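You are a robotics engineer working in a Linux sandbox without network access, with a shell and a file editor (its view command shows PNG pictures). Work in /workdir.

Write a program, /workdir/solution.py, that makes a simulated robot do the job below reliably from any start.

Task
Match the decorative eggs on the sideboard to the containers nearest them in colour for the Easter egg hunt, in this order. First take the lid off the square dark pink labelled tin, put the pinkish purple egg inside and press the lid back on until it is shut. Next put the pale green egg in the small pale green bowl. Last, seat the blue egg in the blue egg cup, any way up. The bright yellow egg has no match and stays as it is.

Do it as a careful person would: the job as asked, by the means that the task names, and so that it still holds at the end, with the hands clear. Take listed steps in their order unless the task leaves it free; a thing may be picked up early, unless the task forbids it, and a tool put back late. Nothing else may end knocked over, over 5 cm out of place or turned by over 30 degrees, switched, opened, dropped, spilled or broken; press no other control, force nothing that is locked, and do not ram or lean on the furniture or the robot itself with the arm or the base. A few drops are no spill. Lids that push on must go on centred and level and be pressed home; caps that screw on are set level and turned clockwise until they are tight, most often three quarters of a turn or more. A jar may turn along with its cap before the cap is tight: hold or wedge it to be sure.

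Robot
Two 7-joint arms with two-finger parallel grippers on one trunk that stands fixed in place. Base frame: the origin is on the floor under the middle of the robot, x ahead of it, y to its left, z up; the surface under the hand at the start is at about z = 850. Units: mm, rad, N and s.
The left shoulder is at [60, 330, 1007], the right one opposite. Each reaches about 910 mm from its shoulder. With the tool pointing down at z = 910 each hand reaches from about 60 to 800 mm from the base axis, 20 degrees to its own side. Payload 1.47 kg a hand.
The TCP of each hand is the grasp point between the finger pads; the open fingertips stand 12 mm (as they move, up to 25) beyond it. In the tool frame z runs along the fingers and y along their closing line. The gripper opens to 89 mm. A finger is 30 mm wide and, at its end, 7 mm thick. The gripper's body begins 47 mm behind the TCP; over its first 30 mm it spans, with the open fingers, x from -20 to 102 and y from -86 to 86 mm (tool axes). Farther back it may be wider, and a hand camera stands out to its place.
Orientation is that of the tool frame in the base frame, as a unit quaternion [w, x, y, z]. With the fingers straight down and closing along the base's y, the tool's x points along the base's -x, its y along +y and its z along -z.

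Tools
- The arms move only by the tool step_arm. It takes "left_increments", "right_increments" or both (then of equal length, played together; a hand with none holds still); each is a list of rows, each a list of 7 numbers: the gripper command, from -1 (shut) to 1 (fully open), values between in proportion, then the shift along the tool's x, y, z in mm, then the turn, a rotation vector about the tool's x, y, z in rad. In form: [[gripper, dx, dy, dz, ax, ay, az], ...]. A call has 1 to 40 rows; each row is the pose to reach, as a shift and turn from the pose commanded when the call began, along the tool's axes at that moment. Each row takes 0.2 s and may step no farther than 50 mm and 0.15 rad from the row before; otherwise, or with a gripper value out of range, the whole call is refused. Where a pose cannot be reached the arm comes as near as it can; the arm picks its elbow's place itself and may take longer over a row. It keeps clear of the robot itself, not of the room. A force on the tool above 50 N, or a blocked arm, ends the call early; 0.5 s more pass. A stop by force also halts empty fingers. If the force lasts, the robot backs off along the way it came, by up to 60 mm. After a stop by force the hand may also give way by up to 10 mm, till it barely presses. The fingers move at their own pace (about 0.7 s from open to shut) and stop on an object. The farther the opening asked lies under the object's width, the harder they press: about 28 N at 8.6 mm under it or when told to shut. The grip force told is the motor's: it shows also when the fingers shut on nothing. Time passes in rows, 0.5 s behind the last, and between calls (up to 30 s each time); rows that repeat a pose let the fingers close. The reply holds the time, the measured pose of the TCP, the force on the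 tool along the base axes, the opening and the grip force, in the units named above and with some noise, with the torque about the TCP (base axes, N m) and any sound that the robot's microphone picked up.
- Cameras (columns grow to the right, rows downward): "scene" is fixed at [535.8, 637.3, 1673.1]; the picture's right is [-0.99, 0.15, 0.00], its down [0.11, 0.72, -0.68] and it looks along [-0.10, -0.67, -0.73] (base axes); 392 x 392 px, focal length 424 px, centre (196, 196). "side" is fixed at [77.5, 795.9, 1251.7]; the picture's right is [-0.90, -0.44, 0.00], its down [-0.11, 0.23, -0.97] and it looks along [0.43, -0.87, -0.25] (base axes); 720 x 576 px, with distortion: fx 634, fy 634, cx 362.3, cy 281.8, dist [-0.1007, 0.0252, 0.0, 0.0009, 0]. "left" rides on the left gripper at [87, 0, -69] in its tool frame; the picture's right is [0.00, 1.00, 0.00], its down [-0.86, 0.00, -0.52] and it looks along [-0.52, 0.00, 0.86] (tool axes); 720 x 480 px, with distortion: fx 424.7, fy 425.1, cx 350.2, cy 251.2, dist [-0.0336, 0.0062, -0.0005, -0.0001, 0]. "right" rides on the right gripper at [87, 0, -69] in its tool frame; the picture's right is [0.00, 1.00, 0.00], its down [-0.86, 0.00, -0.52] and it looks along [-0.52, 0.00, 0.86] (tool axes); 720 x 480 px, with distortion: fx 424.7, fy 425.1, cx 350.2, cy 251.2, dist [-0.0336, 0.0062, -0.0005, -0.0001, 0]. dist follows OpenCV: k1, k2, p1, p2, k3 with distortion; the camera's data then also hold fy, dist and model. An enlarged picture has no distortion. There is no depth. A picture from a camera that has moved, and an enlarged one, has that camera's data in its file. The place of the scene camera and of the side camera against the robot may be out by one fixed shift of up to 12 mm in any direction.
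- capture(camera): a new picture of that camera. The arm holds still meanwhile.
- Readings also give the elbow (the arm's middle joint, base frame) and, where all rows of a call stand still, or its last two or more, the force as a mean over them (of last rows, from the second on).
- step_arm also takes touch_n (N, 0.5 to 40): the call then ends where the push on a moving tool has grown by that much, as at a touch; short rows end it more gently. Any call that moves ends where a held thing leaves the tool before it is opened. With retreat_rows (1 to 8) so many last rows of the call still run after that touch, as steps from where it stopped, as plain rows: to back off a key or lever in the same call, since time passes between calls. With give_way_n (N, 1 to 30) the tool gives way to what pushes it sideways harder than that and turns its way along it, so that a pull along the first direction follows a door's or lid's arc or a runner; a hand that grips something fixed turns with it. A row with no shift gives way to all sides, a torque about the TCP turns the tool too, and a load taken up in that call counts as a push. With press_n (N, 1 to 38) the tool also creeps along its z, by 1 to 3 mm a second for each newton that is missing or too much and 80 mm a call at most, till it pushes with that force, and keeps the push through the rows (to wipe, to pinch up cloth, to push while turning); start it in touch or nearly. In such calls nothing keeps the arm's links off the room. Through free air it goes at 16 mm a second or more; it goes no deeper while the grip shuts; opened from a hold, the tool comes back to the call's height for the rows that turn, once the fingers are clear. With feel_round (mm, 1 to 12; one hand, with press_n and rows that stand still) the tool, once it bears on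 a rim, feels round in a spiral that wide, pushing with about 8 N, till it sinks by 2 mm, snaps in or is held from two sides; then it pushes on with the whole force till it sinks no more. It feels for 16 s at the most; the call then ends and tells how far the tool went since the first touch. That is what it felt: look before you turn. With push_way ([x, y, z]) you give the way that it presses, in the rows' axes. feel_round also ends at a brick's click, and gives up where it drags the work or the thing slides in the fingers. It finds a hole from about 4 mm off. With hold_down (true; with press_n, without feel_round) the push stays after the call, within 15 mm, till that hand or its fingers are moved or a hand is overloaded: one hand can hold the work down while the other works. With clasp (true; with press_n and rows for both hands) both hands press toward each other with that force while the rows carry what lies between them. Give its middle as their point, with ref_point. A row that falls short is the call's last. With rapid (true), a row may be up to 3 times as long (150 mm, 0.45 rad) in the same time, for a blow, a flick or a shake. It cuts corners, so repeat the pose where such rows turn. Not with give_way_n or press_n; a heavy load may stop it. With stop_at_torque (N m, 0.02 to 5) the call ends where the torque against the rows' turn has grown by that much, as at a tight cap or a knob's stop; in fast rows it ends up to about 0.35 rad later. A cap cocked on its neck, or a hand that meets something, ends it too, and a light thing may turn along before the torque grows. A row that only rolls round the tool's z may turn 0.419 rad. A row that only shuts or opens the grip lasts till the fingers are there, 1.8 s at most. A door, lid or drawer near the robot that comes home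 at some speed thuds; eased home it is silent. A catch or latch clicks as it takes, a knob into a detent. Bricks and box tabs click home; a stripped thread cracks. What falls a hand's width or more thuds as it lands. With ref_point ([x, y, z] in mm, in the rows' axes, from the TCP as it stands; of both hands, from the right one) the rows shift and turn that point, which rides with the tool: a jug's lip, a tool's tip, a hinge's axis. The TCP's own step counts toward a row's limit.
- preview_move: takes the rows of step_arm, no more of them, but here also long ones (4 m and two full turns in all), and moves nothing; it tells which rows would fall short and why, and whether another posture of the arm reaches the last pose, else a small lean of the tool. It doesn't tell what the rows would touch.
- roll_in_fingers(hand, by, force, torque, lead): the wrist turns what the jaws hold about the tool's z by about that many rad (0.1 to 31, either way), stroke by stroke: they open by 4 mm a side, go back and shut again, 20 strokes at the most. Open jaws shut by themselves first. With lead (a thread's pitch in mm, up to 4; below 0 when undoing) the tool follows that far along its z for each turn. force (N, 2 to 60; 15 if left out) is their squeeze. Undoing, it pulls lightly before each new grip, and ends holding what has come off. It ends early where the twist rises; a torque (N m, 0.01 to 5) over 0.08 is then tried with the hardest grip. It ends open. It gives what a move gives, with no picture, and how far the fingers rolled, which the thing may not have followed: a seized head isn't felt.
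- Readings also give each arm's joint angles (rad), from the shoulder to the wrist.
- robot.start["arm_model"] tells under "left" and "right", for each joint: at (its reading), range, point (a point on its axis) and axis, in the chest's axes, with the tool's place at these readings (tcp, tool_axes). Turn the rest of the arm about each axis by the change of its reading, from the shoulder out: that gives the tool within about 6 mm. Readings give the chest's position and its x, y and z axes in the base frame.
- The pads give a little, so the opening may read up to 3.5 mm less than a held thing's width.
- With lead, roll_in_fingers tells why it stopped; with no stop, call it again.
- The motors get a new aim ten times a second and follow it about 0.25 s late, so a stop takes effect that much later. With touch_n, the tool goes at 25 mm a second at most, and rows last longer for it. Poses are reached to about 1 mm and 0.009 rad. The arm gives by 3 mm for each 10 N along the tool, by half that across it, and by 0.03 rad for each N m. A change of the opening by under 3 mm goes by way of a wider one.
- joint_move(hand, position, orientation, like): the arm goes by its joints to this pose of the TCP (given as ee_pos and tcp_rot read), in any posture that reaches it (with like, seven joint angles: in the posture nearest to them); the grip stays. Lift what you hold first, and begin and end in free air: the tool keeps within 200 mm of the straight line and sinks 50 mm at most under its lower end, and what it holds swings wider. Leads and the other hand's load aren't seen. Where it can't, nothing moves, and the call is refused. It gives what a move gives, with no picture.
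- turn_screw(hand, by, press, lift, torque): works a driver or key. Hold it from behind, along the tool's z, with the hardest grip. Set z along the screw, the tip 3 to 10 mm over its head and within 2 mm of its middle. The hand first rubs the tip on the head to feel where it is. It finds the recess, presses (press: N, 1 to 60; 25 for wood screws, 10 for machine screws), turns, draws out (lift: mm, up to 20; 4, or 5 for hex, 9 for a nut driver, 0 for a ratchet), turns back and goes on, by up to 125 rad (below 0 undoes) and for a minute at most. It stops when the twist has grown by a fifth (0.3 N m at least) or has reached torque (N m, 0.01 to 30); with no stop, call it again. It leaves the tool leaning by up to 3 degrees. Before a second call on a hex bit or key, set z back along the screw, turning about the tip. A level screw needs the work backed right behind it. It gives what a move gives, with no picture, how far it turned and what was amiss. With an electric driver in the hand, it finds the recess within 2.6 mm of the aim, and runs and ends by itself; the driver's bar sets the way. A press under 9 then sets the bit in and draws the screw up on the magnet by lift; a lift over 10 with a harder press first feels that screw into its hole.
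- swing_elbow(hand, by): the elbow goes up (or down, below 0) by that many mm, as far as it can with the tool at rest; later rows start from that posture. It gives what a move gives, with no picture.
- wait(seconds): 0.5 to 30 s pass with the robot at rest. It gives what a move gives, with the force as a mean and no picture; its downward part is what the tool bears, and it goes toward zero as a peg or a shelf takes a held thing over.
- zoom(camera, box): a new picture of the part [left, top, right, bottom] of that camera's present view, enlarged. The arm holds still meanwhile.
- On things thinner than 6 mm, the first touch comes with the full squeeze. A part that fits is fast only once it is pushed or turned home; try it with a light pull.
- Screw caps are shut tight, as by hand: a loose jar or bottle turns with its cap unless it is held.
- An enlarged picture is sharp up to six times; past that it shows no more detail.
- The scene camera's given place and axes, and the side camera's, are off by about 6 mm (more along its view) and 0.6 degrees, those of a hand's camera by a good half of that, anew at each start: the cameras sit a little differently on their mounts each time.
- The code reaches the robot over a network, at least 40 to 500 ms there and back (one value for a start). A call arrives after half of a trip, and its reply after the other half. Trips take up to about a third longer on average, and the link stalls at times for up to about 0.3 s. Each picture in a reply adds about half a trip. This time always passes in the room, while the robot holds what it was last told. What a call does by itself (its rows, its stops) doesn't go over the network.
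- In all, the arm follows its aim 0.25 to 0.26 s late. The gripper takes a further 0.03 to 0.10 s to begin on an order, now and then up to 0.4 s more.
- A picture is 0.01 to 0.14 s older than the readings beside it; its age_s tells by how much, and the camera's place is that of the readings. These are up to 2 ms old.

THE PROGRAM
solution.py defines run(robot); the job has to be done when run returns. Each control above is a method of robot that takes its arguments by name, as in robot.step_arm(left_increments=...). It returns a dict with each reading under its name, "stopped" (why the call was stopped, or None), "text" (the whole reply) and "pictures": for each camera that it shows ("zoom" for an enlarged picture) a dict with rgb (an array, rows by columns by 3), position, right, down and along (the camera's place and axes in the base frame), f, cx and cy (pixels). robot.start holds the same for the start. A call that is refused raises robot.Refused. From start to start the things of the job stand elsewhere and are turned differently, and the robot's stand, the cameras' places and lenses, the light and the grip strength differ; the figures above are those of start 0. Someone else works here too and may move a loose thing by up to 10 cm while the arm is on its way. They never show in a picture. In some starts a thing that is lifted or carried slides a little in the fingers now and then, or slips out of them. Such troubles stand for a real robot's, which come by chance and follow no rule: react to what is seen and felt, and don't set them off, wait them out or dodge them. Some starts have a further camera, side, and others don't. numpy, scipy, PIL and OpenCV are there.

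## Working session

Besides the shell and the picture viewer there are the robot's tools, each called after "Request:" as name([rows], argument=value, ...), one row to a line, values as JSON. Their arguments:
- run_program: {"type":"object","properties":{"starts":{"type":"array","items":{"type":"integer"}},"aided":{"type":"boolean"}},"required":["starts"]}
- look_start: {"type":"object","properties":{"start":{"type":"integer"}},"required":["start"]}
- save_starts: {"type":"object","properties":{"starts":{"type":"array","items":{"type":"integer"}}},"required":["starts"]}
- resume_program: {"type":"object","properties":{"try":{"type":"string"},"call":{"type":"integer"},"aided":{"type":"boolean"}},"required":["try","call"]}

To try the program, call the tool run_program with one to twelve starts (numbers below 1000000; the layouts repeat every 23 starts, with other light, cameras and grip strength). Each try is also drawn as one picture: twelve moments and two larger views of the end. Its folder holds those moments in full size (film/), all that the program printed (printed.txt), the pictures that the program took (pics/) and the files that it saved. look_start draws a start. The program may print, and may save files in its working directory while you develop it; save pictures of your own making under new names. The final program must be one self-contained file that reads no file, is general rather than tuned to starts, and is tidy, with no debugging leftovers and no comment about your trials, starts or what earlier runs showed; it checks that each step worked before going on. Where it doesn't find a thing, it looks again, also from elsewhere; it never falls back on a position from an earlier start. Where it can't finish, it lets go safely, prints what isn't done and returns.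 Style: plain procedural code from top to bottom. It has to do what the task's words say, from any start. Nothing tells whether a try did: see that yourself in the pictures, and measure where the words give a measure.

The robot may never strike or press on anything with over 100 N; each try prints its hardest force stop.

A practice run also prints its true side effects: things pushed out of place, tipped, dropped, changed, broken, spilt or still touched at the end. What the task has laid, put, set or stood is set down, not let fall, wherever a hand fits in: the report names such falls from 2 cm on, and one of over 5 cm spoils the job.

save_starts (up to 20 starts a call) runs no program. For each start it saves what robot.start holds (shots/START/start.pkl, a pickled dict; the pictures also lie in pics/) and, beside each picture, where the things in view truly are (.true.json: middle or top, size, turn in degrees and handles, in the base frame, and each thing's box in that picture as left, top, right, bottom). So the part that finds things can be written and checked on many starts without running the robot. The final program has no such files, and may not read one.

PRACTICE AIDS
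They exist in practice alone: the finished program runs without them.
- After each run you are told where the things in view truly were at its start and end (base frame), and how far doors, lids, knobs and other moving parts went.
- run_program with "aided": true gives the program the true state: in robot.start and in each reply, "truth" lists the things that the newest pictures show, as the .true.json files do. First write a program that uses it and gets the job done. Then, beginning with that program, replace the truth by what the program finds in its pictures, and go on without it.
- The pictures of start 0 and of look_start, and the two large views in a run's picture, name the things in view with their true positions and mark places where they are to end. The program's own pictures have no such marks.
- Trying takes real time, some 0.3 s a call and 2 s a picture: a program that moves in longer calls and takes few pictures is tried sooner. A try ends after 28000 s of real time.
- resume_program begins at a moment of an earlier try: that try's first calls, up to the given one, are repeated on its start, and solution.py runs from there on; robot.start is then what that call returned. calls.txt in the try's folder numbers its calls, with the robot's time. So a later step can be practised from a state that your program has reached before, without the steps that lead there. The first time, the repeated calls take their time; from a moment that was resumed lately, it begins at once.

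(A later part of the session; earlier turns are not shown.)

```bash
cd /workdir && sed -n 420,900p solution.py
```

```text
    (position, rotation), (offset, axes) = view["tool"], arms[view["hand"]]["hold"]
    return position + rotation @ offset, rotation @ axes


def hidden_for(view, name):
    """What the robot, its load and the other things hide of a thing."""
    pieces = [piece for other, place in things.items() if other not in forms(name)
              for piece in pieces_at(other, pose_of(place))]
    if "teapot" in things and name != "teapot":
        pieces.append(things["teapot"][:3] + HANDLE_SWEEP)
    if arms[view["hand"]]["load"]:
        pieces += pieces_at(arms[view["hand"]]["load"], load_pose(view))
    return view["robot"] | cover(view, pieces, 3)


def forms(name):
    """The names under which a thing can show: the tin is either shut or open."""
    return TINS if name in TINS else (name,)


def remember(name, place):
    """Note where a thing stands on the sideboard; an egg that lies there is not in its container."""
    for form in forms(name):
        things.pop(form, None)
        missing.pop(form, None)
    things[name] = place
    done.discard(name)


def may_stand(name):
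    """Whether a thing can be on the sideboard in this form, after what has been done."""
    if name == "shut tin":
        return not holder("lid") and "lid" not in things
    if name == "open tin":
        return link["lid pulled"] and "lid" not in done
    return not holder(name) and (name != "lid" or "open tin" in things)


def lose(name):
    if name in things:
        missing[name] = things.pop(name)


def check_place(view, name, aimed_at):
    """How well a view shows a thing where it was. A clear view, or one aimed at it, makes its place more exact."""
    place, hidden = things[name], hidden_for(view, name)
    share = outline(view, name, pose_of(place), hidden)[2]
    if share < 0.15:
        return 0.0
    places = [place, *resting_places(name, *place[:2])] if name in EGGS else [place]
    quality, fitted = match(view, name, places, hidden, 0.45, 0.035)
    telling = np.linalg.norm(place[:3] - view["position"]) < 550 or np.linalg.norm((fitted - place)[:2]) > 12
    if quality < SEEN:
        if share > 0.5 and name not in ORNAMENTS and colour_shares(view, name, pose_of(place), hidden)[1] > 0.5:
            lose(name)
    elif aimed_at or quality > FOUND and share > 0.7 and telling:
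        things[name] = fitted
    return quality


def look_for(view, name):
    """Look for a thing anywhere in a view, or near its place if it has one. Gives whether it was found."""
    hidden = hidden_for(view, name)
    finds = [match(view, name, resting_places(name, *spot), hidden, 0.4 if name == "lamp" else 0.7)
             for spot in likely_spots(view, name, hidden)
             if all(np.linalg.norm(spot - things[form][:2]) < 140 for form in forms(name) if form in things)]
    quality, place = max(finds, key=lambda entry: entry[0], default=(0, None))
    if quality > FOUND:
        remember(name, place)
    return quality > FOUND


def recognise(view, target=None):
    """Bring the things' places up to date from a view. Gives the names of those that it shows."""
    qualities = {name: check_place(view, name, name == target) for name in list(things)}
    seen = {name for name in qualities if qualities[name] >= SEEN}
    for name in SHAPES:
        doubtful = name == target and qualities.get(name, 0) < FOUND and name in EGGS
        if may_stand(name) and (doubtful or not seen.intersection(forms(name))) and look_for(view, name):
            seen.add(name)
    return seen


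def egg_inside(view, name):
    """Whether a view shows an egg in its container, within the rim."""
    home = things[HOMES[name]]
    body = pieces_at(HOMES[name], pose_of(home))[-1]
    rim = body[body[:, 2] > body[:, 2].max() - 1]
    inward = rim.mean(0) - rim
    hidden = view["robot"] | 1 - cover(view, [rim + 4 * inward / np.linalg.norm(inward, axis=1, keepdims=True)])
    if HOMES[name] == "cup":
        places = [np.array([*home[:2], TABLE + height, 0, tilt]) for height, tilt in ((52, 0), (59, np.pi))]
    else:
        spots = [home[:2]] + [home[:2] + 18 * heading(home[3] + k * np.pi / 3)[:2] for k in range(6)]
        places = [place + [0, 0, BOWL_FLOOR, 0, 0] for spot in spots for place in resting_places(name, *spot)[:5]]
    return match(view, name, places, hidden, 0.45)[0] > INSIDE


def refit_load(view):
    """Follow a load that has slid or turned in the fingers; the simplest motion that explains the view is taken."""
    hand, name = view["hand"], arms[view["hand"]]["load"]
    pose, hidden = load_pose(view), view["robot"] * (name == "lid")
    ways = np.kron(np.eye(2), view["tool"][1].T)[[0, 2, 4, 1, 3, 5]] * np.c_[[3, 6, 0.15, 1, 0.15, 0.15]]
    fits = [pose] + [fit(view, name, pose, ways[:count], hidden, (1.5, 0.8, 0.4, 0.2, 0.08))
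                     for count in (1, 2, 6 if name in EGGS else 3)]
    # An egg slides out of the fingers, never into them.
    supports = [edge_support(view, name, each, hidden)[0] - doubt
                - (name in EGGS and (each[0] - pose[0]) @ view["tool"][1][:, 2] < -1.5)
                for each, doubt in zip(fits, (0.03, 0, 0.025, 0.07))]
    arms[hand]["hold"] = held_like(view["tool"], fits[np.argmax(supports)])


def find_wall(views):
    """The x at which the sideboard's wood ends at the wall, or None."""
    xs = np.arange(500.0, 1000.0, 2.0)
    points = np.stack(np.broadcast_arrays(xs[:, None], np.arange(-400.0, 400.0, 5.0), TABLE), axis=-1)
    votes = np.zeros(len(xs))
    for view in views:
        wood = sample(view["wood"], project(view, points - [10, 0, 0]))
        wall = sample(likeness(view["colours"], "wall") * (1 - view["robot"]), project(view, points + [10, 0, 0]))
        votes += (wood * wall).sum(1)
    return float(np.median(xs[votes > 0.7 * votes.max()])) if votes.max() >= 20 else None


def look(hand, target=None):
    """Take a picture with a hand's camera and learn from it where things are. Gives the view."""
    view = make_view(hand, link["robot"].capture(camera=hand)["pictures"][hand])
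    if arms[hand]["load"] and not arms[hand]["way out"]:
        refit_load(view)
    view["seen"] = recognise(view, target)
    return view

# ---------------------------------------------------------------- planning

# Room that each thing takes up, as upright prisms: half width, corner radius, bottom, top.
BULK = {"lamp": [(90, 90, 0, 220), (135, 135, 215, 320), (122, 122, 320, 425)],
        "teapot": [(75, 75, 0, 150), (130, 130, 0, 120)], "bowl": [(70, 70, 0, 46)], "cup": [(26, 26, 0, 62)],
        "shut tin": [(41, 15, 0, 116)], "open tin": [(37, 12, 0, 113)], "lid": [(41, 15, 0, 18)],
        **{name: [(26, 26, -20, 26)] for name in EGGS}}
# Balls that fill the hand (x, y, z in the tool frame, radius) and a finger (y beyond the pad, z from the tip).
HAND_BALLS = [(0, -30, -71, 26), (0, 0, -71, 26), (0, 30, -71, 26), (0, -20, -105, 37), (0, 20, -105, 37),
              (0, -18, -138, 40), (0, 18, -138, 40), (-42, -12, -104, 22), (-42, 12, -104, 22),
              (91, 0, -82, 23), (66, 0, -101, 12), (0, 0, -175, 44)]
FINGER_BALLS = [(-11, 3.5, -4, 5), (11, 3.5, -4, 5), (-11, 3.5, -20, 5), (11, 3.5, -20, 5), (0, 6, -18, 8),
                (0, 6, -34, 10), (0, 11, -48, 9), (0, 24, -59, 10), (0, 36, -73, 11)]
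UPPER_ARM = 65.0
# Balls that fill the arm: joint, way along its axis, joint and way along that axis too, radius.
ARM_BALLS = [(6, -60, 6, 0, 45), (6, -115, 6, 0, 45), (5, 0, 5, -35, 50), (5, 0, 5, 35, 50),
             (4, -70, 5, -30, 50), (4, -70, 5, 30, 50), (4, -140, 5, 0, 58), (4, -205, 5, 0, 52), (4, -270, 5, 0, 55),
             (4, -335, 5, 0, 55), (3, 0, 3, -40, UPPER_ARM), (3, 0, 3, 40, UPPER_ARM),
             (2, -60, 2, 0, UPPER_ARM), (2, -140, 2, 0, UPPER_ARM)]
FINGER_MARGIN, HAND_MARGIN, ARM_MARGIN = 4.0, 7.0, 15.0
AMPLE = 3.0                       # so many margins of room are all that a move needs
WRIST, STRETCH = 247.0, 735.0     # the wrist's way behind the TCP, and its greatest way from the shoulder
POSTS = [(60, 330, 1007, 90), (60, -330, 1007, 90), (-110, 0, 1600, 100)]   # the robot's own: x, y, top, radius
WORK_WIDTH = 1300.0


def frame(azimuth, pitch):
    """Tool axes with the fingers towards the azimuth and pitched down (degrees); level, the camera is on top."""
    ahead, pitch = heading(azimuth), np.radians(pitch)
    x, z = ahead * np.sin(pitch) + UP * np.cos(pitch), ahead * np.cos(pitch) - UP * np.sin(pitch)
    return np.column_stack([x, np.cross(z, x), z])


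def other_hand(hand):
    return HANDS[1 - HANDS.index(hand)]


def posture(hand):
    return np.array(link["readings"][hand + "_joint angles"], float)


def tool_pose(hand):
    w, x, y, z = link["readings"][hand + "_tcp_rot"]
    return np.array(link["readings"][hand + "_ee_pos"], float), Rotation.from_quat([x, y, z, w]).as_matrix()


def kinematics(hand, postures):
    """For rows of joint angles: the tool's positions and axes, and each joint's point and axis."""
    model = arms[hand]["model"]
    rotation, shift = np.tile(np.eye(3), (len(postures), 1, 1)), model["chest"]
    points, axes = [], []
    for point, axis, angles in zip(model["point"], model["axis"], (postures - model["at"]).T):
        points.append(rotation @ point + shift)
        axes.append(rotation @ axis)
        rotation = rotation @ turn(angles[:, None] * axis)
        shift = points[-1] - rotation @ point
    return rotation @ model["tcp"] + shift, rotation @ model["tool_axes"].T, np.stack(points, 1), np.stack(axes, 1)


def solve(hand, postures, positions, rotations, rounds):
    """Follow tool poses with the least joint motion. Gives the postures and their ease (1 is just enough)."""
    for _ in range(rounds):
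        position, rotation, points, axes = kinematics(hand, postures)
        error = np.hstack([(positions - position) / 300,
                           Rotation.from_matrix(rotations @ rotation.transpose(0, 2, 1)).as_rotvec()])
        jacobian = np.concatenate([np.cross(axes, position[:, None] - points) / 300, axes], axis=2)
        square = jacobian.transpose(0, 2, 1) @ jacobian
        step = (jacobian @ np.linalg.solve(square + 1e-3 * np.eye(6), error[..., None]))[..., 0]
        postures = postures + step / np.maximum(1, 2 * abs(step).max(1, keepdims=True))
    low, high = arms[hand]["model"]["range"].T
    ease = np.minimum(np.minimum(postures - low, high - postures).min(1) / 0.12,
                      np.sqrt(abs(np.linalg.eigvalsh(square)[:, 0])) / 0.08)
    return postures, np.where(np.linalg.norm(error, axis=1) < 0.005, ease, -1.0)


def hand_balls(hand, positions, rotations, opening):
    """The hand and its load as balls: centres for each pose, radii and margins."""
    finger = np.array(FINGER_BALLS) + [0, opening / 2, fingertip(opening), 0]
    local = np.vstack([HAND_BALLS, finger, finger * [1, -1, 1, 1]])
    if arms[hand]["load"]:
        corners = SHAPES[arms[hand]["load"]][0][::5] @ arms[hand]["hold"][1].T + arms[hand]["hold"][0]
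        local = np.vstack([local, np.column_stack([corners, np.full(len(corners), 4.0)])])
    margins = np.where(np.arange(len(local)) < len(HAND_BALLS), HAND_MARGIN, FINGER_MARGIN)
    return positions[:, None] + local[:, :3] @ rotations.transpose(0, 2, 1), local[:, 3], margins


def arm_balls(hand, postures, opening):
    """The whole arm as balls: centres for each posture, radii and margins."""
    positions, rotations, points, axes = kinematics(hand, postures)
    sense = arms[hand]["model"]["sense"]
    arm = [points[:, a] + way * sense[a] * axes[:, a] + aside * axes[:, b] for a, way, b, aside, _ in ARM_BALLS]
    centres, radii, margins = hand_balls(hand, positions, rotations, opening)
    return (np.hstack([centres, np.stack(arm, 1)]), np.append(radii, np.array(ARM_BALLS)[:, 4]),
            np.append(margins, np.full(len(arm), ARM_MARGIN)))


def distance_to(name, place, points):
    """How far points are from the room that a thing takes up."""
    local = (points - place[:3]) @ turn(place[3] * UP)
    gaps = []
    for half, corner, bottom, top in BULK[name]:
        aside = np.linalg.norm(np.maximum(abs(local[..., :2]) - (half - corner), 0), axis=-1) - corner
        above = np.maximum(bottom - local[..., 2], local[..., 2] - top)
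        gaps.append(np.hypot(np.maximum(aside, 0), np.maximum(above, 0)) + np.minimum(np.maximum(aside, above), 0))
    return np.min(gaps, axis=0)


def clearance(hand, balls, touching=(), partner=None):
    """Room round each set of balls, in margins (1 is just enough). The fingers may be at what they are touching.

    The other arm counts as it stands, or in all the postures given as partner.
    """
    centres, radii, margins = balls
    gaps = np.minimum(link["wall"] - centres[..., 0], WORK_WIDTH / 2 - abs(centres[..., 1]))
    around = [(name, distance_to(name, place, centres)) for name, place in {**missing, **things}.items()]
    for name, gap in around + [("table", centres[..., 2] - TABLE)]:
        gaps = np.minimum(gaps, gap + 1000 * (name in touching) * (margins == FINGER_MARGIN))
    for x, y, top, radius in POSTS:
        gap = np.linalg.norm(np.minimum([x, y, top] - centres, [np.inf, np.inf, 0]), axis=-1) - radius
        gaps = np.minimum(gaps, gap + 1000 * (radii == UPPER_ARM))
    other = other_hand(hand)
    theirs, sizes, _ = arm_balls(other, posture(other)[None] if partner is None else partner, arms[other]["opening"])
    for their in theirs:
        gaps = np.minimum(gaps, (cdist(centres.reshape(-1, 3), their) - sizes).min(1).reshape(gaps.shape))
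    return ((gaps - radii) / margins).min(1)


def follow(hand, postures, start, end, opening, touching, partner=None):
    """Simulate straight moves between poses. Gives the last postures and the least ease or clearance."""
    (positions, rotations), least = start, np.inf
    turns = Rotation.from_matrix(rotations.transpose(0, 2, 1) @ end[1]).as_rotvec()
    count = 2 + int(max(np.linalg.norm(end[0] - positions, axis=1).max() / 30, abs(turns).max() / 0.15))
    for share in np.linspace(0, 1, count):
        postures, ease = solve(hand, postures, positions + share * (end[0] - positions),
                               rotations @ turn(share * turns), 4)
        room = clearance(hand, arm_balls(hand, postures, opening), touching, partner)
        least = np.minimum(least, np.minimum(ease, room))
    return postures, least


def rank(hand, options, opening, touching=(), partner=None):
    """Rank options (hover pose, end pose, cost), best first: index, hover posture, end posture, worth."""
    if not options:
        return []
    hovers, ends = ([np.array([option[k][part] for option in options]) for part in (0, 1)] for k in (0, 1))
    costs, model = np.array([option[2] for option in options]), arms[hand]["model"]
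    rooms = [clearance(hand, hand_balls(hand, *poses, opening), touching, partner) for poses in (hovers, ends)]
    stretch = np.linalg.norm(ends[0] - WRIST * ends[1][..., 2] - model["point"][0] - model["chest"], axis=1)
    room = np.min(rooms + [(STRETCH - stretch) / 15], axis=0)
    seeds = chance.uniform(-1, 1, (30, 7)) * [1.1, 0.8, 1.5, 0.7, 2.8, 1.4, 3]
    seeds = np.vstack([posture(hand), seeds + [0.7, 0, 0, 1.6, 0, 0.9, 0]])
    order = [k for k in np.argsort(costs - np.minimum(room, AMPLE)) if room[k] >= 1]
    ranked = []
    while order and not ranked:
        index, order = np.repeat(order[:40], len(seeds)), order[40:]
        goals = [part[index] for part in ends]
        postures = solve(hand, np.tile(seeds, (len(index) // len(seeds), 1)), *goals, 22)[0]
        postures, ease = solve(hand, wrap(postures), *goals, 1)
        keep = (ease >= 1) & (abs(postures[:, 2]) < 2.2)
        if not keep.any():
            continue
        index, postures = index[keep], postures[keep]
        firsts, least = follow(hand, postures, [part[index] for part in ends], [part[index] for part in hovers],
                               opening, touching, partner)
        effort = 0.1 * np.linalg.norm(firsts - posture(hand), axis=1) + np.maximum(firsts[:, 0] - 1.8, 0)
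        worth = np.minimum(least, AMPLE) - costs[index] - effort
        for k in np.argsort(-worth):
            alike = [abs(entry[1] - firsts[k]).max() < 1 for entry in ranked if entry[0] == index[k]]
            if least[k] >= 1 and len(alike) < 2 and not any(alike):
                ranked.append((index[k], firsts[k], postures[k], worth[k]))
    return ranked


def rank_with_sequel(ranked, sequel):
    """Rank anew by what can follow: the sequel of an entry gives the ranked options of the next move."""
    pairs = list(itertools.islice(((entry, after) for entry in ranked for after in sequel(entry)[:1]), 8))
    return sorted([(*entry[:3], entry[3] + after[3]) for entry, after in pairs], key=lambda entry: -entry[3])


def route(hand, goal):
    """Postures that lead to the goal with room to spare, or None. A load is kept low."""
    here, opening, (low, high) = posture(hand), arms[hand]["opening"], arms[hand]["model"]["range"].T
    drift = [-60, 60 * SIDES[hand], 140]
    shares = np.clip(chance.uniform(-0.4, 1.4, (160, 1)), 0, 1)
    sizes = chance.uniform(0.1, 1, shares.shape)
    bases, ends = here + shares * (goal - here), kinematics(hand, np.array([here, goal]))[0]
    positions = ends[0] + shares * (ends[1] - ends[0]) + sizes * chance.normal(drift, 110, (len(shares), 3))
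    nodes = solve(hand, bases, positions, kinematics(hand, bases)[1], 10)[0]
    nodes = np.clip(nodes + sizes ** 2 * chance.normal(0, 0.15, nodes.shape), low + 0.1, high - 0.1)
    nodes = np.vstack([here, goal, nodes[clearance(hand, arm_balls(hand, nodes, opening)) >= AMPLE]])
    heights = (kinematics(hand, nodes)[0][:, 2] - TABLE) / (200 if arms[hand]["load"] else 2000)
    costs = cdist(nodes, nodes, "chebyshev") + 0.5 + heights + heights[:, None]
    checked = set()
    while len(checked) < 500:
        distances, before = dijkstra(costs, indices=0, return_predecessors=True)
        if distances[1] > 1000:
            break
        chain = [1]
        while chain[0]:
            chain.insert(0, before[chain[0]])
        fresh = [leg for leg in zip(chain, chain[1:]) if leg not in checked]
        if not fresh:
            return nodes[chain]
        for a, b in fresh:
            checked.update([(a, b), (b, a)])
            way = np.linspace(nodes[a], nodes[b], 4 + int(abs(nodes[a] - nodes[b]).max() / 0.03))
            room = clearance(hand, arm_balls(hand, way, opening))
            wanted = min(AMPLE + 1, room[0], room[-1])
            blocked = room.min() < min(2.0, 0.8 * wanted, wanted - 0.1)
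            costs[a, b] = costs[b, a] = costs[a, b] + (1000 if blocked else max(0, wanted - room.min()))
    return None


# ---------------------------------------------------------------- moving

def note(reply, hand, aim):
    """Keep a move's readings and the pose now commanded; notice a load that has left the fingers."""
    link["readings"] = reply
    arms[hand]["aim"] = tool_pose(hand) if reply["stopped"] else aim
    for each in HANDS:
        load = arms[each]["load"]
        if load and reply[each + "_gripper_width"] < arms[each]["opening"] - 6:
            arms[each]["load"] = None
            raise Trouble(f"the {title(load)} has slipped out of the fingers")
    return reply["stopped"]


def step(hand, rows, aim, **options):
    """Play rows of shifts and turns that end at the aim. Gives why they were stopped, or None."""
    rows = [[arms[hand]["command"], *map(float, row)] for row in rows]
    return note(link["robot"].step_arm(**{hand + "_increments": rows}, **options), hand, aim)


def set_fingers(hand, opening):
    """Ask for an opening; gives the opening that the fingers reach."""
    arms[hand]["load"], arms[hand]["command"] = None, float(np.clip(2 * opening / OPEN - 1, -1, 1))
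    step(hand, np.zeros((3, 6)), arms[hand]["aim"])
    arms[hand]["opening"] = link["readings"][hand + "_gripper_width"]
    return arms[hand]["opening"]


def burden(hand):
    """The weight that a hand bears."""
    step(hand, np.zeros((12, 6)), arms[hand]["aim"])
    return -link["readings"][hand + "_mean force"][2]


def glide(hand, position, rotation, pace=25.0, touch=None):
    """Move straight to a pose, easing in and out. Gives True where a touch ended the move early."""
    here, axes = arms[hand]["aim"]
    move = np.concatenate([axes.T @ (position - here), Rotation.from_matrix(axes.T @ rotation).as_rotvec()])
    count = int(np.clip(1.6 * max(np.linalg.norm(move[:3]) / pace, np.linalg.norm(move[3:]) / 0.12) + 1, 2, 38))
    shares = 0.5 - 0.5 * np.cos(np.pi * np.minimum(np.arange(1, count + 2) / count, 1))
    if step(hand, shares[:, None] * move, (position, rotation), **({"touch_n": touch} if touch else {})):
        if touch:
            return True
        raise Trouble(f"the {hand} hand was stopped on its way")
    if np.linalg.norm(tool_pose(hand)[0] - position) > 5 + 0.7 * (touch or 0):
        raise Trouble(f"the {hand} hand fell short of its aim")
    return False


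def shift(hand, offset, **options):
    position, rotation = arms[hand]["aim"]
    return glide(hand, position + offset, rotation, **options)


def withdraw(hand):
    """Take a hand back along the way by which it went in."""
    while arms[hand]["way out"]:
        glide(hand, *arms[hand]["way out"].pop())


def hop(hand, goal):
    """Go a short way by the joints; what they refuse is done in halves, and at last in a straight line."""
    position, rotation = (part[0] for part in kinematics(hand, goal[None])[:2])
    x, y, z, w = Rotation.from_matrix(rotation).as_quat().tolist()
    try:
        reply = link["robot"].joint_move(hand=hand, position=position.tolist(), orientation=[w, x, y, z],
                                         like=goal.tolist())
    except link["robot"].Refused:
        if abs(goal - posture(hand)).max() > 0.3:
            hop(hand, (posture(hand) + goal) / 2)
            hop(hand, goal)
        else:
            glide(hand, position, rotation)
        return
    if note(reply, hand, (position, rotation)):
        raise Trouble(f"the {hand} hand was stopped on its way")


def go_along(hand, chain):
    """Follow a route. Gives False where the arm has strayed from it on the way."""
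    for start, end in zip(chain, chain[1:]):
        stops = np.linspace(start, end, 2 + int(abs(end - start)[:6].max() / 0.7))
        for here, there in zip(stops, stops[1:]):
            if abs(posture(hand) - here).max() > 0.3:
                return False
            hop(hand, there)
    return True


def travel(hand, ranked):
    """Go to the hover posture of the best ranked option that has a route; gives the option's index."""
    for index, goal, _, _ in ranked[:6] * 2:
        chain = route(hand, goal)
        if chain is not None and go_along(hand, chain):
            return index
    raise NoWay(f"the {hand} arm has no free way")


# ---------------------------------------------------------------- ways to look, grip and let go
# An option is a hover pose, an end pose that is reached from it in a straight line, and a cost.

def viewpoints(point, distance, elevations, azimuths):
    """Options from which a hand camera looks at a point; the first elevation is the best."""
    options = []
    for elevation, azimuth in itertools.product(elevations, azimuths):
        rotation = frame(azimuth, elevation - 31)
        pose = point - rotation @ (LENS + distance * LENS_AXES[2]), rotation
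        options.append((pose, pose, abs(elevation - elevations[0]) / 30))
    return options


def finger_drop(rotation, opening):
    """Height of the fingers' lowest corner over the TCP."""
    return fingertip(opening) * rotation[2, 2] - 15 * abs(rotation[2, 0]) - (opening / 2 + 10) * abs(rotation[2, 1])


def lid_grip_height(rotation):
    """Height of the TCP over the lid's lower edge, when the fingers end just short of that."""
    return 2 - finger_drop(rotation, LID_WIDTH)


def lid_grips(place, seat):
    """Options to grip the lid by its sides, where its lower edge is this high over the sideboard."""
    options = []
    for k, pitch, draw in itertools.product(range(4), range(60, 121, 10), (0, 1)):
        rotation = frame(place[3] + k * np.pi / 2, pitch)
        position = place[:3] + (seat + lid_grip_height(rotation)) * UP
        hover = position + 65 * UP - 35 * draw * heading(place[3] + k * np.pi / 2)
        options.append(((hover, rotation), (position, rotation), abs(pitch - 90) / 40 + 0.3 * draw))
    return options


def tin_holds(place, hand):
    """Options to hold the tin under its lid, from the hand's own side rather than from the far one."""
    options = []
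    stances = (25, 20, 58), (15, 16, 60), (8, 16, 68), (35, 25, 52), (135, -30, 48), (145, -27, 58)
```

```bash
cd /workdir && sed -n 900,1459p solution.py
```

```text
    stances = (25, 20, 58), (15, 16, 60), (8, 16, 68), (35, 25, 52), (135, -30, 48), (145, -27, 58)
    for k, (pitch, short, height) in itertools.product(range(4), stances):
        azimuth = place[3] + k * np.pi / 2
        position, rotation = place[:3] - short * heading(azimuth) + height * UP, frame(azimuth, pitch)
        cost = 0.5 * (pitch > 90) + 6 * max(0, SIDES[hand] * rotation[1, 2])
        options.append(((position - 55 * rotation[:, 2], rotation), (position, rotation), cost))
    return options


def lid_releases(hold, place, seat=LID_SEAT):
    """Options that bring a lid, held like this, level and square onto the tin or the sideboard."""
    (offset, axes), options = hold, []
    for k in range(4):
        rotation = turn((place[3] + k * np.pi / 2) * UP) @ axes.T
        position = place[:3] + seat * UP - rotation @ offset
        # From a hover that is drawn back, the camera sees the tin's whole rim past the lid.
        lifts = [-rotation @ [40, 0, 95], -rotation @ [35, 0, 60], 50 * UP] if seat else [50 * UP]
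        options += [((position + lift, rotation), (position, rotation), cost) for cost, lift in enumerate(lifts)]
    return options


def egg_grips(name, place):
    """Options to grip an egg: best across its axis and amid the pads; in a tight spot, askew or off their middle."""
    width, lying = EGGS[name][0], place[4] > 1
    depth, best = {"pink": (7, 90), "green": (12, 75), "blue": (11, 115)}[name]
    stances = (0, 0), (0.25, 0), (-0.25, 0), (0, 8), (0, -8)
    options = []
    for k, pitch, (roll, aside) in itertools.product(range(24), range(best % 10 + 20, 146, 10), stances):
        askew = abs(np.sin(k * np.pi / 12)) * lying
        rotation = frame(place[3] + k * np.pi / 12, pitch) @ turn([roll, 0, 0])
        position = place[:3] - rotation @ [aside, 0, fingertip(width) - depth]
        position[2] = max(position[2], TABLE + 3 - finger_drop(rotation, width))
        hover = position - 50 * rotation[:, 2] + 35 * UP
        cost = abs(pitch - best) / 60 + 4 * abs(roll) + abs(aside) / 2 + 2 * askew
        options.append(((hover, rotation), (position, rotation), cost + 5 * (name != "green" and askew > 0.3)))
    return options


def egg_releases(name, hold, home, place):
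    """Options that leave an egg, held like this, in a container or on the sideboard."""
    (offset, axes), width, options = hold, EGGS[name][0], []
    if home == "open tin" and abs(axes[1, 2]) > 0.55:
        return []
    if home == "open tin":
        # The fingers fit into the tin across its corners, and share the room with an egg that is off their middle.
        for k, pitch in itertools.product(range(4), (90, 82, 98, 75, 105)):
            rotation = frame(place[3] + np.pi / 4 + k * np.pi / 2, pitch)
            position = place[:3] + (TIN_HEIGHT - 20) * UP - rotation @ [0.3 * offset[0], 0, 4 + abs(pitch - 90) / 3]
            options.append(((position - 85 * rotation[:, 2], rotation), (position, rotation), abs(pitch - 90) / 10))
        return options
    for k, pitch in itertools.product(range(24), range(15, 146, 10)):
        rotation = frame(k * np.pi / 12, pitch)
        centre, upright = rotation @ offset, (rotation @ axes)[2, 2]
        if home != "cup" and 40 < pitch < 120:
            bottom = (SHAPES[name][0] @ (rotation @ axes).T)[:, 2].min() + centre[2]
            height = BOWL_FLOOR * (home == "bowl") - min(bottom, finger_drop(rotation, width))
            lifts, cost = [80 * UP], abs(pitch - 75) / 60 + 4 * min(abs(upright), 1.1 - upright) * (home == "table")
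        elif home == "cup" and abs(upright) > 0.95:
            # From a hover that is drawn back, the camera sees the cup past the egg.
            height = CUP_HEIGHT + 1 - finger_drop(rotation, width)
            lifts = [max(0, 40 + draw * rotation[2, 2]) * UP - draw * rotation[:, 2] for draw in (90, 55)]
            cost = 20 * (1 - abs(upright)) + 0.3 * (upright > 0)
        else:
            continue
        position = place[:3] - centre * [1, 1, 0] + height * UP
        options += [((position + lift, rotation), (position, rotation), cost + k) for k, lift in enumerate(lifts)]
    return options


# ---------------------------------------------------------------- finding and reaching

def park(hand):
    """Take an empty hand out of the way, to where its camera overlooks the sideboard."""
    side = SIDES[hand]
    poses = [(np.array([x, side * y, TABLE + 420]), frame(np.pi + side * yaw, 90))
             for x, y, yaw in itertools.product((230, 190), (230, 300), (0, 0.3, -0.3))]
    if not arms[hand]["load"] and all(pose_gap(tool_pose(hand), pose) > 10 for pose in poses):
        options = [(pose, pose, 0.1 * k) for k, pose in enumerate(poses)]
        travel(hand, rank(hand, options, arms[hand]["opening"]))


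def overview():
    """Park the hands and look at the sideboard with both cameras."""
    for hand in HANDS:
        park(hand)
    for hand in HANDS:
        look(hand)


def inspect(point, distance, azimuths):
    """Look down at a point with the handier empty hand. Gives the view, or None where there is no room."""
    options = viewpoints(point, distance, (80, 65), azimuths)
    ranks = {hand: rank(hand, options, arms[hand]["opening"]) for hand in HANDS if not arms[hand]["load"]}
    hand = best_hand(ranks)
    try:
        travel(hand, ranks[hand])
    except NoWay:
        return None
    return look(hand)


def best_hand(ranks):
    return max(ranks, key=lambda hand: ranks[hand][0][3] if ranks[hand] else -np.inf)


def known(name):
    return any(form in things for form in forms(name))


def search(names):
    """Look for missing things: from the parking places, then from closer by, all over the sideboard."""
    if all(map(known, names)):
        return
    near = min((tool_pose(hand)[0] for hand in HANDS), key=lambda position: position[2])
    overview()
    points = [np.array([link["wall"] - depth, y, TABLE]) for depth in (110, 330) for y in (-400, -200, 0, 200, 400)]
    for point in sorted(points, key=lambda point: np.linalg.norm(point - near)):
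        if all(map(known, names)):
            break
        inspect(point, 350, np.arange(12) * np.pi / 6)
    for hand in HANDS:
        park(hand)


def require(*names):
    """Search for these things if need be; it is trouble if one is not found."""
    search(names)
    for name in names:
        if name not in things:
            raise Trouble(f"the {name if name in TINS else title(name)} is nowhere to be seen")


def nearest_option(options, pose):
    """The option whose end is most like a pose, if it is much like it."""
    best = min(options, key=lambda option: pose_gap(option[1], pose), default=None)
    return best if best and pose_gap(best[1], pose) < 20 else None


def approach(hands, name, options_at, opening, goal=None, sequel=None):
    """Hover at a thing with the handier of these hands, and see it from there.

    Gives the hand and its end pose for where the thing is now. The sequel ranks the moves to the
    goal that can follow an option.
    """
    touching, blind = (name, "table"), []
    for _ in range(6):
        require(name, goal or name)
        options = [(hover, end, cost + 2 * sum(pose_gap(hover, pose) < 40 for pose in blind))
                   for hover, end, cost in options_at(things[name])]
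        ranks = {hand: rank(hand, options, opening, touching) for hand in hands}
        if sequel:
            ranks = {hand: rank_with_sequel(ranks[hand], lambda entry: sequel(hand, options[entry[0]], entry))
                     for hand in hands}
        hand = best_hand(ranks)
        if not ranks[hand]:
            raise NoWay(f"there is no room for a hand at the {title(name)}")
        if pose_gap(tool_pose(other_hand(hand)), options[ranks[hand][0][0]][0]) < 350:
            park(other_hand(hand))
        if not arms[hand]["load"] and abs(arms[hand]["opening"] - opening) > 2:
            set_fingers(hand, opening)
        hover, end, _ = options[travel(hand, ranks[hand])]
        if name not in look(hand, name)["seen"]:
            blind.append(hover)
            lose(name)
            continue
        fresh = nearest_option(options_at(things[name]), end)
        if fresh:
            way = [[part[None] for part in pose] for pose in (hover, fresh[1])]
            if follow(hand, posture(hand)[None], *way, opening, touching)[1] > 0.5:
                arms[hand]["way out"] = [hover]
                return hand, fresh[1]
    raise Trouble(f"the {title(name)} does not stay where it was seen")


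def grasp(hand, name, least, most):
    """Shut the fingers on a thing and check its width."""
    if not least < set_fingers(hand, least - 10) < most:
        raise Trouble(f"the fingers missed the {title(name)}")


def take_hold(hand, name, place):
    """What the fingers have gripped, and so centred between them, becomes the hand's load."""
    offset, axes = held_like((tool_pose(hand)[0], arms[hand]["aim"][1]), pose_of(place))
    arms[hand].update(load=name, hold=(offset * [1, 0, 1], axes))


def take_up(hand, name, place):
    """Lift what the fingers have gripped, and see how it sits in them."""
    take_hold(hand, name, place)
    withdraw(hand)
    look(hand)


def lay_down(hand):
    """Lay a hand's load on a free part of the sideboard near by."""
    name, hold, near = arms[hand]["load"], arms[hand]["hold"], tool_pose(hand)[0]
    spots = [np.array([x, y, TABLE]) for x in link["wall"] - TABLE_DEPTH + np.arange(85, 360, 30)
             for y in near[1] + np.arange(-300, 301, 30)]
    rooms = np.min([distance_to(other, place, np.array(spots) + 15 * UP) for other, place in things.items()], axis=0)
    costs = np.linalg.norm((spots - near)[:, :2], axis=1) / 100 + np.maximum(0, 120 - rooms) / 15
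    options = []
    for k in [k for k in np.argsort(costs) if rooms[k] > 70][:40 if name == "lid" else 6]:
        if name == "lid":
            ways = [way for place in resting_places(name, *spots[k][:2])[::2] for way in lid_releases(hold, place, 0)]
        else:
            ways = egg_releases(name, hold, "table", spots[k])
        options += [(hover, end, cost + costs[k]) for hover, end, cost in ways]
    hover, end, _ = options[travel(hand, rank(hand, options, min(OPEN, arms[hand]["opening"] + 10), ("table",)))]
    arms[hand]["way out"] = [hover]
    glide(hand, end[0] - 20 * UP, end[1], pace=4, touch=2)
    set_fingers(hand, min(OPEN, arms[hand]["opening"] + 10))
    withdraw(hand)
    look(hand)


# ---------------------------------------------------------------- the job

def close_on_lid(hand, position, rotation):
    if glide(hand, position, rotation, touch=4):
        raise Trouble("a finger came down on the lid")
    grasp(hand, "lid", LID_WIDTH - 5, LID_WIDTH + 3)


def grip_lid(name, seat, *sequel):
    """Grip the lid where it sits or lies. Gives the hand."""
    hand, end = approach(HANDS, name, lambda place: lid_grips(place, seat), OPEN, *sequel)
    arms[hand]["way out"].append((end[0] + 28 * UP, end[1]))
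    glide(hand, *arms[hand]["way out"][-1])
    close_on_lid(hand, *end)
    return hand


def grip_tin(hand, hover, end):
    arms[hand]["way out"] = [hover]
    if glide(hand, *end, touch=4):
        raise Trouble("a finger met the tin")
    grasp(hand, "tin", TIN_WIDTH - 4, TIN_WIDTH + 3)


def lid_is_fast(hand):
    """Lift the gripped lid a little: a lid that is shut takes the tin along, which is then set down again."""
    glide(hand, tool_pose(hand)[0] + 7 * UP, arms[hand]["aim"][1], pace=2)
    fast = burden(hand) > TIN_WEIGHT / 2
    if fast:
        shift(hand, -40 * UP, pace=2, touch=5)
    return fast


def keep_lid(hand):
    """The lid that a hand has gripped on the tin is loose, and so becomes its load."""
    remember("open tin", things["shut tin"])
    (position, rotation), place = tool_pose(hand), things["open tin"].copy()
    place[2] = position[2] - lid_grip_height(rotation)
    take_hold(hand, "lid", place)


def pull_lid_off():
    """One hand pulls the lid up while the other holds the tin down."""
    def holds_beside(hand, _, entry):
        partner = np.array([entry[2], 0.6 * entry[2] + 0.4 * entry[1]])
        return rank(other_hand(hand), tin_holds(things["shut tin"], other_hand(hand)), OPEN, ("shut tin",), partner)

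    hand = grip_lid("shut tin", LID_SEAT, "shut tin", holds_beside)
    helper, (position, rotation) = other_hand(hand), tool_pose(hand)
    holds = tin_holds(things["shut tin"], helper)
    raised = solve(hand, posture(hand)[None], position + 28 * UP, rotation, 5)[0][0]
    set_fingers(helper, OPEN)
    ranked = rank(helper, holds, OPEN, ("shut tin",), np.array([posture(hand), raised]))
    grip_tin(helper, *holds[travel(helper, ranked)][:2])
    link["lid pulled"] = True
    shift(hand, 22 * UP, pace=4)
    set_fingers(helper, OPEN)
    if link["readings"][hand + "_gripper_width"] < LID_WIDTH - 5 or lid_is_fast(hand):
        raise Trouble("the lid does not come off")
    keep_lid(hand)
    withdraw(helper)
    park(helper)
    withdraw(hand)
    look(hand)


def open_tin():
    """Take the lid off, lay it down and see that the tin is open."""
    if "pink" in done:
        return
    search(["shut tin"])
    if "open tin" not in things and not holder("lid"):
        pull_lid_off()
    if holder("lid"):
        lay_down(holder("lid"))
        overview()
    require("open tin")


def within_reach(name):
    """The worth of the best grip that each hand has on an egg, if it has one."""
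    ranks = [rank(hand, egg_grips(name, things[name]), EGGS[name][0] + 24, (name, "table")) for hand in HANDS]
    return [ranked[0][3] for ranked in ranks if ranked]


def make_room(name):
    """Shift the tin a little, so that a hand gets at an egg beside it."""
    require("shut tin")
    tin, moves = things["shut tin"], []
    for move in [TIN_SHIFT * heading(k * np.pi / 6) for k in range(12)]:
        things["shut tin"] = tin + np.append(move, [0, 0])
        middle = things["shut tin"][:3] + 15 * UP
        room = min(*(distance_to(other, things[other], middle) for other in things if other != "shut tin"),
                   link["wall"] - middle[0], middle[0] - link["wall"] + TABLE_DEPTH)
        if room > 62:
            moves += [(worth, *move) for worth in within_reach(name)]
    things["shut tin"] = tin
    if not moves:
        raise NoWay(f"there is no room for a hand at the {title(name)}")
    hand = grip_lid("shut tin", LID_SEAT)
    shift(hand, 5 * UP, pace=2)
    shift(hand, np.array(max(moves)[1:]), pace=5)
    shift(hand, -8 * UP, pace=1.5, touch=8)
    set_fingers(hand, OPEN)
    things["shut tin"] = tin + np.append(max(moves)[1:], [0, 0])
    position, rotation = tool_pose(hand)
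    arms[hand]["way out"] = [(position + 65 * UP, rotation)]
    withdraw(hand)
    look(hand)
    overview()


def pick_egg(name, *sequel):
    """Grip an egg and lift it."""
    width, length = EGGS[name]
    hand, end = approach(HANDS, name, lambda place: egg_grips(name, place), width + 24, *sequel)
    glide(hand, (arms[hand]["aim"][0] + end[0]) / 2, end[1])
    if glide(hand, *end, touch=3):
        raise Trouble(f"a finger met something at the {title(name)}")
    grasp(hand, name, width - 5, length + 3)
    take_up(hand, name, things.pop(name))


def set_egg_in(name):
    """Lower a held egg into its container and let it go. Gives the view from above afterwards."""
    def releases(place):
        return egg_releases(name, arms[hand]["hold"], home, place)

    hand, home = holder(name), HOMES[name]
    end = approach((hand,), home, releases, EGGS[name][0])[1]
    rise = 25 * (UP if home == "cup" else -end[1][:, 2])
    if glide(hand, end[0] + rise, end[1], touch=3):
        raise NoWay(f"the {title(name)} met the rim of the {title(home)}")
    arms[hand]["way out"].append(arms[hand]["aim"])
    look(hand, home)
    option = nearest_option(releases(things[home]), end) if home in things else None
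    if not option:
        raise Trouble(f"the {title(home)} or the {title(name)} has moved")
    if home == "cup":
        end = option[1]
        glide(hand, end[0] + rise, end[1])
    if glide(hand, end[0] - 6 * UP * (home == "bowl"), end[1], pace=4, touch=2):
        if tool_pose(hand)[0][2] > end[0][2] + 10:
            raise NoWay(f"the {title(name)} met the rim of the {title(home)}")
        shift(hand, UP)
    set_fingers(hand, arms[hand]["opening"] + (5 if home == "open tin" else 10))
    withdraw(hand)
    return look(hand)


def seen_at_home(name):
    """Look into an egg's container from above, from two sides if need be."""
    for side in (0, np.pi):
        require(HOMES[name])
        view = inspect(things[HOMES[name]][:3] + 40 * UP, 260, side + np.arange(6) * np.pi / 6)
        if view and HOMES[name] in view["seen"] and name not in things and egg_inside(view, name):
            return True
    return False


def move_egg(name):
    """Pick an egg up, set it in its container and see that it is there."""
    def releases_after(hand, option, _):
        hold = held_like(option[1], pose_of(things[name]))
        return rank(hand, egg_releases(name, hold, home, things[home]), EGGS[name][0], (home, "table"))

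    home = HOMES[name]
    if name in done:
        return
    if not holder(name):
        if name not in things and seen_at_home(name):
            done.add(name)
            overview()
            return
        require(home, name)
        if "lid" in done and not within_reach(name):
            make_room(name)
        try:
            pick_egg(name, home, releases_after)
        except NoWay:
            # No one grip does for both the egg and its container: change the grip on the sideboard.
            pick_egg(name)
            lay_down(holder(name))
            pick_egg(name, home, releases_after)
    view = set_egg_in(name)
    if name in things or not (home in things and egg_inside(view, name) or seen_at_home(name)):
        search([name])
        if name in things:
            raise Trouble(f"the {title(name)} did not stay in the {title(home)}")
        print(f"Not confirmed: {GOALS[name]}. It was let go there and shows nowhere else.")
    done.add(name)
    overview()


def set_lid_on():
    """Pick the lid up, and tap lightly till it slips over the tin's rim. Gives the hand."""
    def releases_after(hand, option, _):
        options = lid_releases(held_like(option[1], pose_of(things["lid"])), things["open tin"])
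        return rank(hand, options, LID_WIDTH, ("open tin",))

    if not holder("lid"):
        take_up(grip_lid("lid", 0, "open tin", releases_after), "lid", things.pop("lid"))
    hand = holder("lid")
    seated, rotation = approach((hand,), "open tin", lambda tin: lid_releases(arms[hand]["hold"], tin), LID_WIDTH)[1]
    arms[hand]["way out"].append((seated + 30 * UP, rotation))
    rim = TIN_HEIGHT - LID_SEAT + 1   # where the lid meets the rim; higher once it has slid in the fingers
    for along, across, twist in TAPS:
        position = seated + along * np.cross(UP, rotation[:, 1]) + across * rotation[:, 1]
        glide(hand, position + (rim + 5) * UP, turn(twist * UP) @ rotation, pace=10)
        shift(hand, -16 * UP, pace=3, touch=3)
        height = tool_pose(hand)[0][2] - seated[2]
        if height < rim - 8:
            arms[hand]["load"] = None
            remember("shut tin", things["open tin"])
            return hand
        rim = np.clip(height, rim, 26)
    raise NoWay("the lid does not go over the rim")


def press_lid(hand):
    """Press the lid home by its sides, or else with shut fingers on its top. Gives whether it is fast."""
    shift(hand, -12 * UP, pace=2, touch=16)
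    if lid_is_fast(hand):
        return True
    if not shift(hand, -12 * UP, pace=2, touch=3):
        return False
    rotation, seat = arms[hand]["aim"][1], things["shut tin"][:3] + LID_SEAT * UP
    over = seat - fingertip(0) * rotation[:, 2] * [1, 1, 0] + (LID_HEIGHT + 20 - finger_drop(rotation, 0)) * UP
    set_fingers(hand, OPEN)
    glide(hand, over, rotation)
    set_fingers(hand, 0)
    shift(hand, -35 * UP, pace=2, touch=25)
    glide(hand, over, rotation)
    set_fingers(hand, OPEN)
    close_on_lid(hand, seat + lid_grip_height(rotation) * UP, rotation)
    return lid_is_fast(hand)


def shut_tin():
    """Set the lid on the tin and press it home; a lid that is found on the tin is tried with a light pull."""
    if "lid" in done:
        return
    search(["open tin"])
    if "shut tin" in things:
        hand = grip_lid("shut tin", LID_SEAT)
        fast = lid_is_fast(hand)
    else:
        hand = set_lid_on()
        fast = press_lid(hand)
    if not fast:
        keep_lid(hand)
        raise NoWay("the lid is not shut")
    set_fingers(hand, OPEN)
    withdraw(hand)
    look(hand)
    overview()
    require("shut tin")
    done.add("lid")


def prepare(robot):
    """Set up the models of the arms."""
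    for store in (things, missing, done, link):
        store.clear()
    link.update({"robot": robot, "readings": robot.start, "lid pulled": False})
    for hand in HANDS:
        model = {key: np.array(value, float) for key, value in robot.start["arm_model"][hand].items()}
        model["chest"] = np.array(robot.start["chest position"], float)
        chain = np.vstack([model["point"][:1], model["point"], model["tcp"]])
        model["sense"] = np.sign(((chain[2:] - chain[:-2]) * model["axis"]).sum(1))
        arms[hand] = {"model": model, "opening": robot.start[hand + "_gripper_width"], "command": 1.0,
                      "load": None, "aim": tool_pose(hand), "way out": []}


def calibrate(pictures):
    """Learn the hand cameras' mounts and colours, the wall and the things. Gives whether the pictures were clear."""
    qualities = []
    for hand in HANDS:
        mount, quality = fit_mount(pictures[hand], arms[hand]["opening"])
        arms[hand].update(mount=mount, cast=colour_cast(pictures[hand]["rgb"]))
        qualities.append(quality)
    views = [make_view(hand, pictures[hand]) for hand in HANDS[::-1]]
    link["wall"] = find_wall(views)
    if min(qualities) < 0.35 or not link["wall"]:
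        return False
    for view in views:
        recognise(view)
    return True


def survey():
    """Find the sideboard and all that stands on it; where a picture is unclear, from farther back."""
    pictures = link["robot"].start["pictures"]
    for _ in range(ATTEMPTS):
        if calibrate(pictures):
            overview()
            search([name for name in SHAPES if name != "lid"])
            return
        for hand in HANDS:
            shift(hand, np.array([-30, 15 * SIDES[hand], 0]))
        pictures = {hand: link["robot"].capture(camera=hand)["pictures"][hand] for hand in HANDS}
    raise Trouble("the sideboard does not show clearly")


def back_off(let_go):
    """After trouble the hands let go of what they have not lifted, or of everything, and go back the way they came."""
    for hand in sorted(HANDS, key=lambda each: tool_pose(each)[0][2]):
        if arms[hand]["way out"] and not arms[hand]["load"]:
            set_fingers(hand, min(OPEN, link["readings"][hand + "_gripper_width"] + 12))
        withdraw(hand)
    link["robot"].wait(seconds=3)   # what has fallen must come to rest before it is looked for
    for hand in HANDS:
        if let_go and arms[hand]["load"]:
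            lay_down(hand)
    overview()


def do_job():
    """Take the steps in their order; after trouble, back off and go on with the first that isn't done."""
    steps = [open_tin, lambda: move_egg("pink"), shut_tin, lambda: move_egg("green"), lambda: move_egg("blue")]
    failures, number, trouble = [0] * len(steps), 0, None
    while done != set(GOALS) and max(failures) < ATTEMPTS:
        try:
            if trouble:
                back_off(isinstance(trouble, NoWay))
            for number, action in enumerate(steps):
                action()
        except (Trouble, link["robot"].Refused) as fresh:
            print(f"Trouble: {fresh}.")
            trouble = fresh
        failures[number] += 1
    if done != set(GOALS):
        back_off(True)


def run(robot):
    prepare(robot)
    try:
        survey()
        do_job()
    except (Trouble, robot.Refused) as trouble:
        print(f"Trouble: {trouble}.")
    for goal in GOALS:
        if goal not in done:
            print(f"Not done: {GOALS[goal]}.")
```

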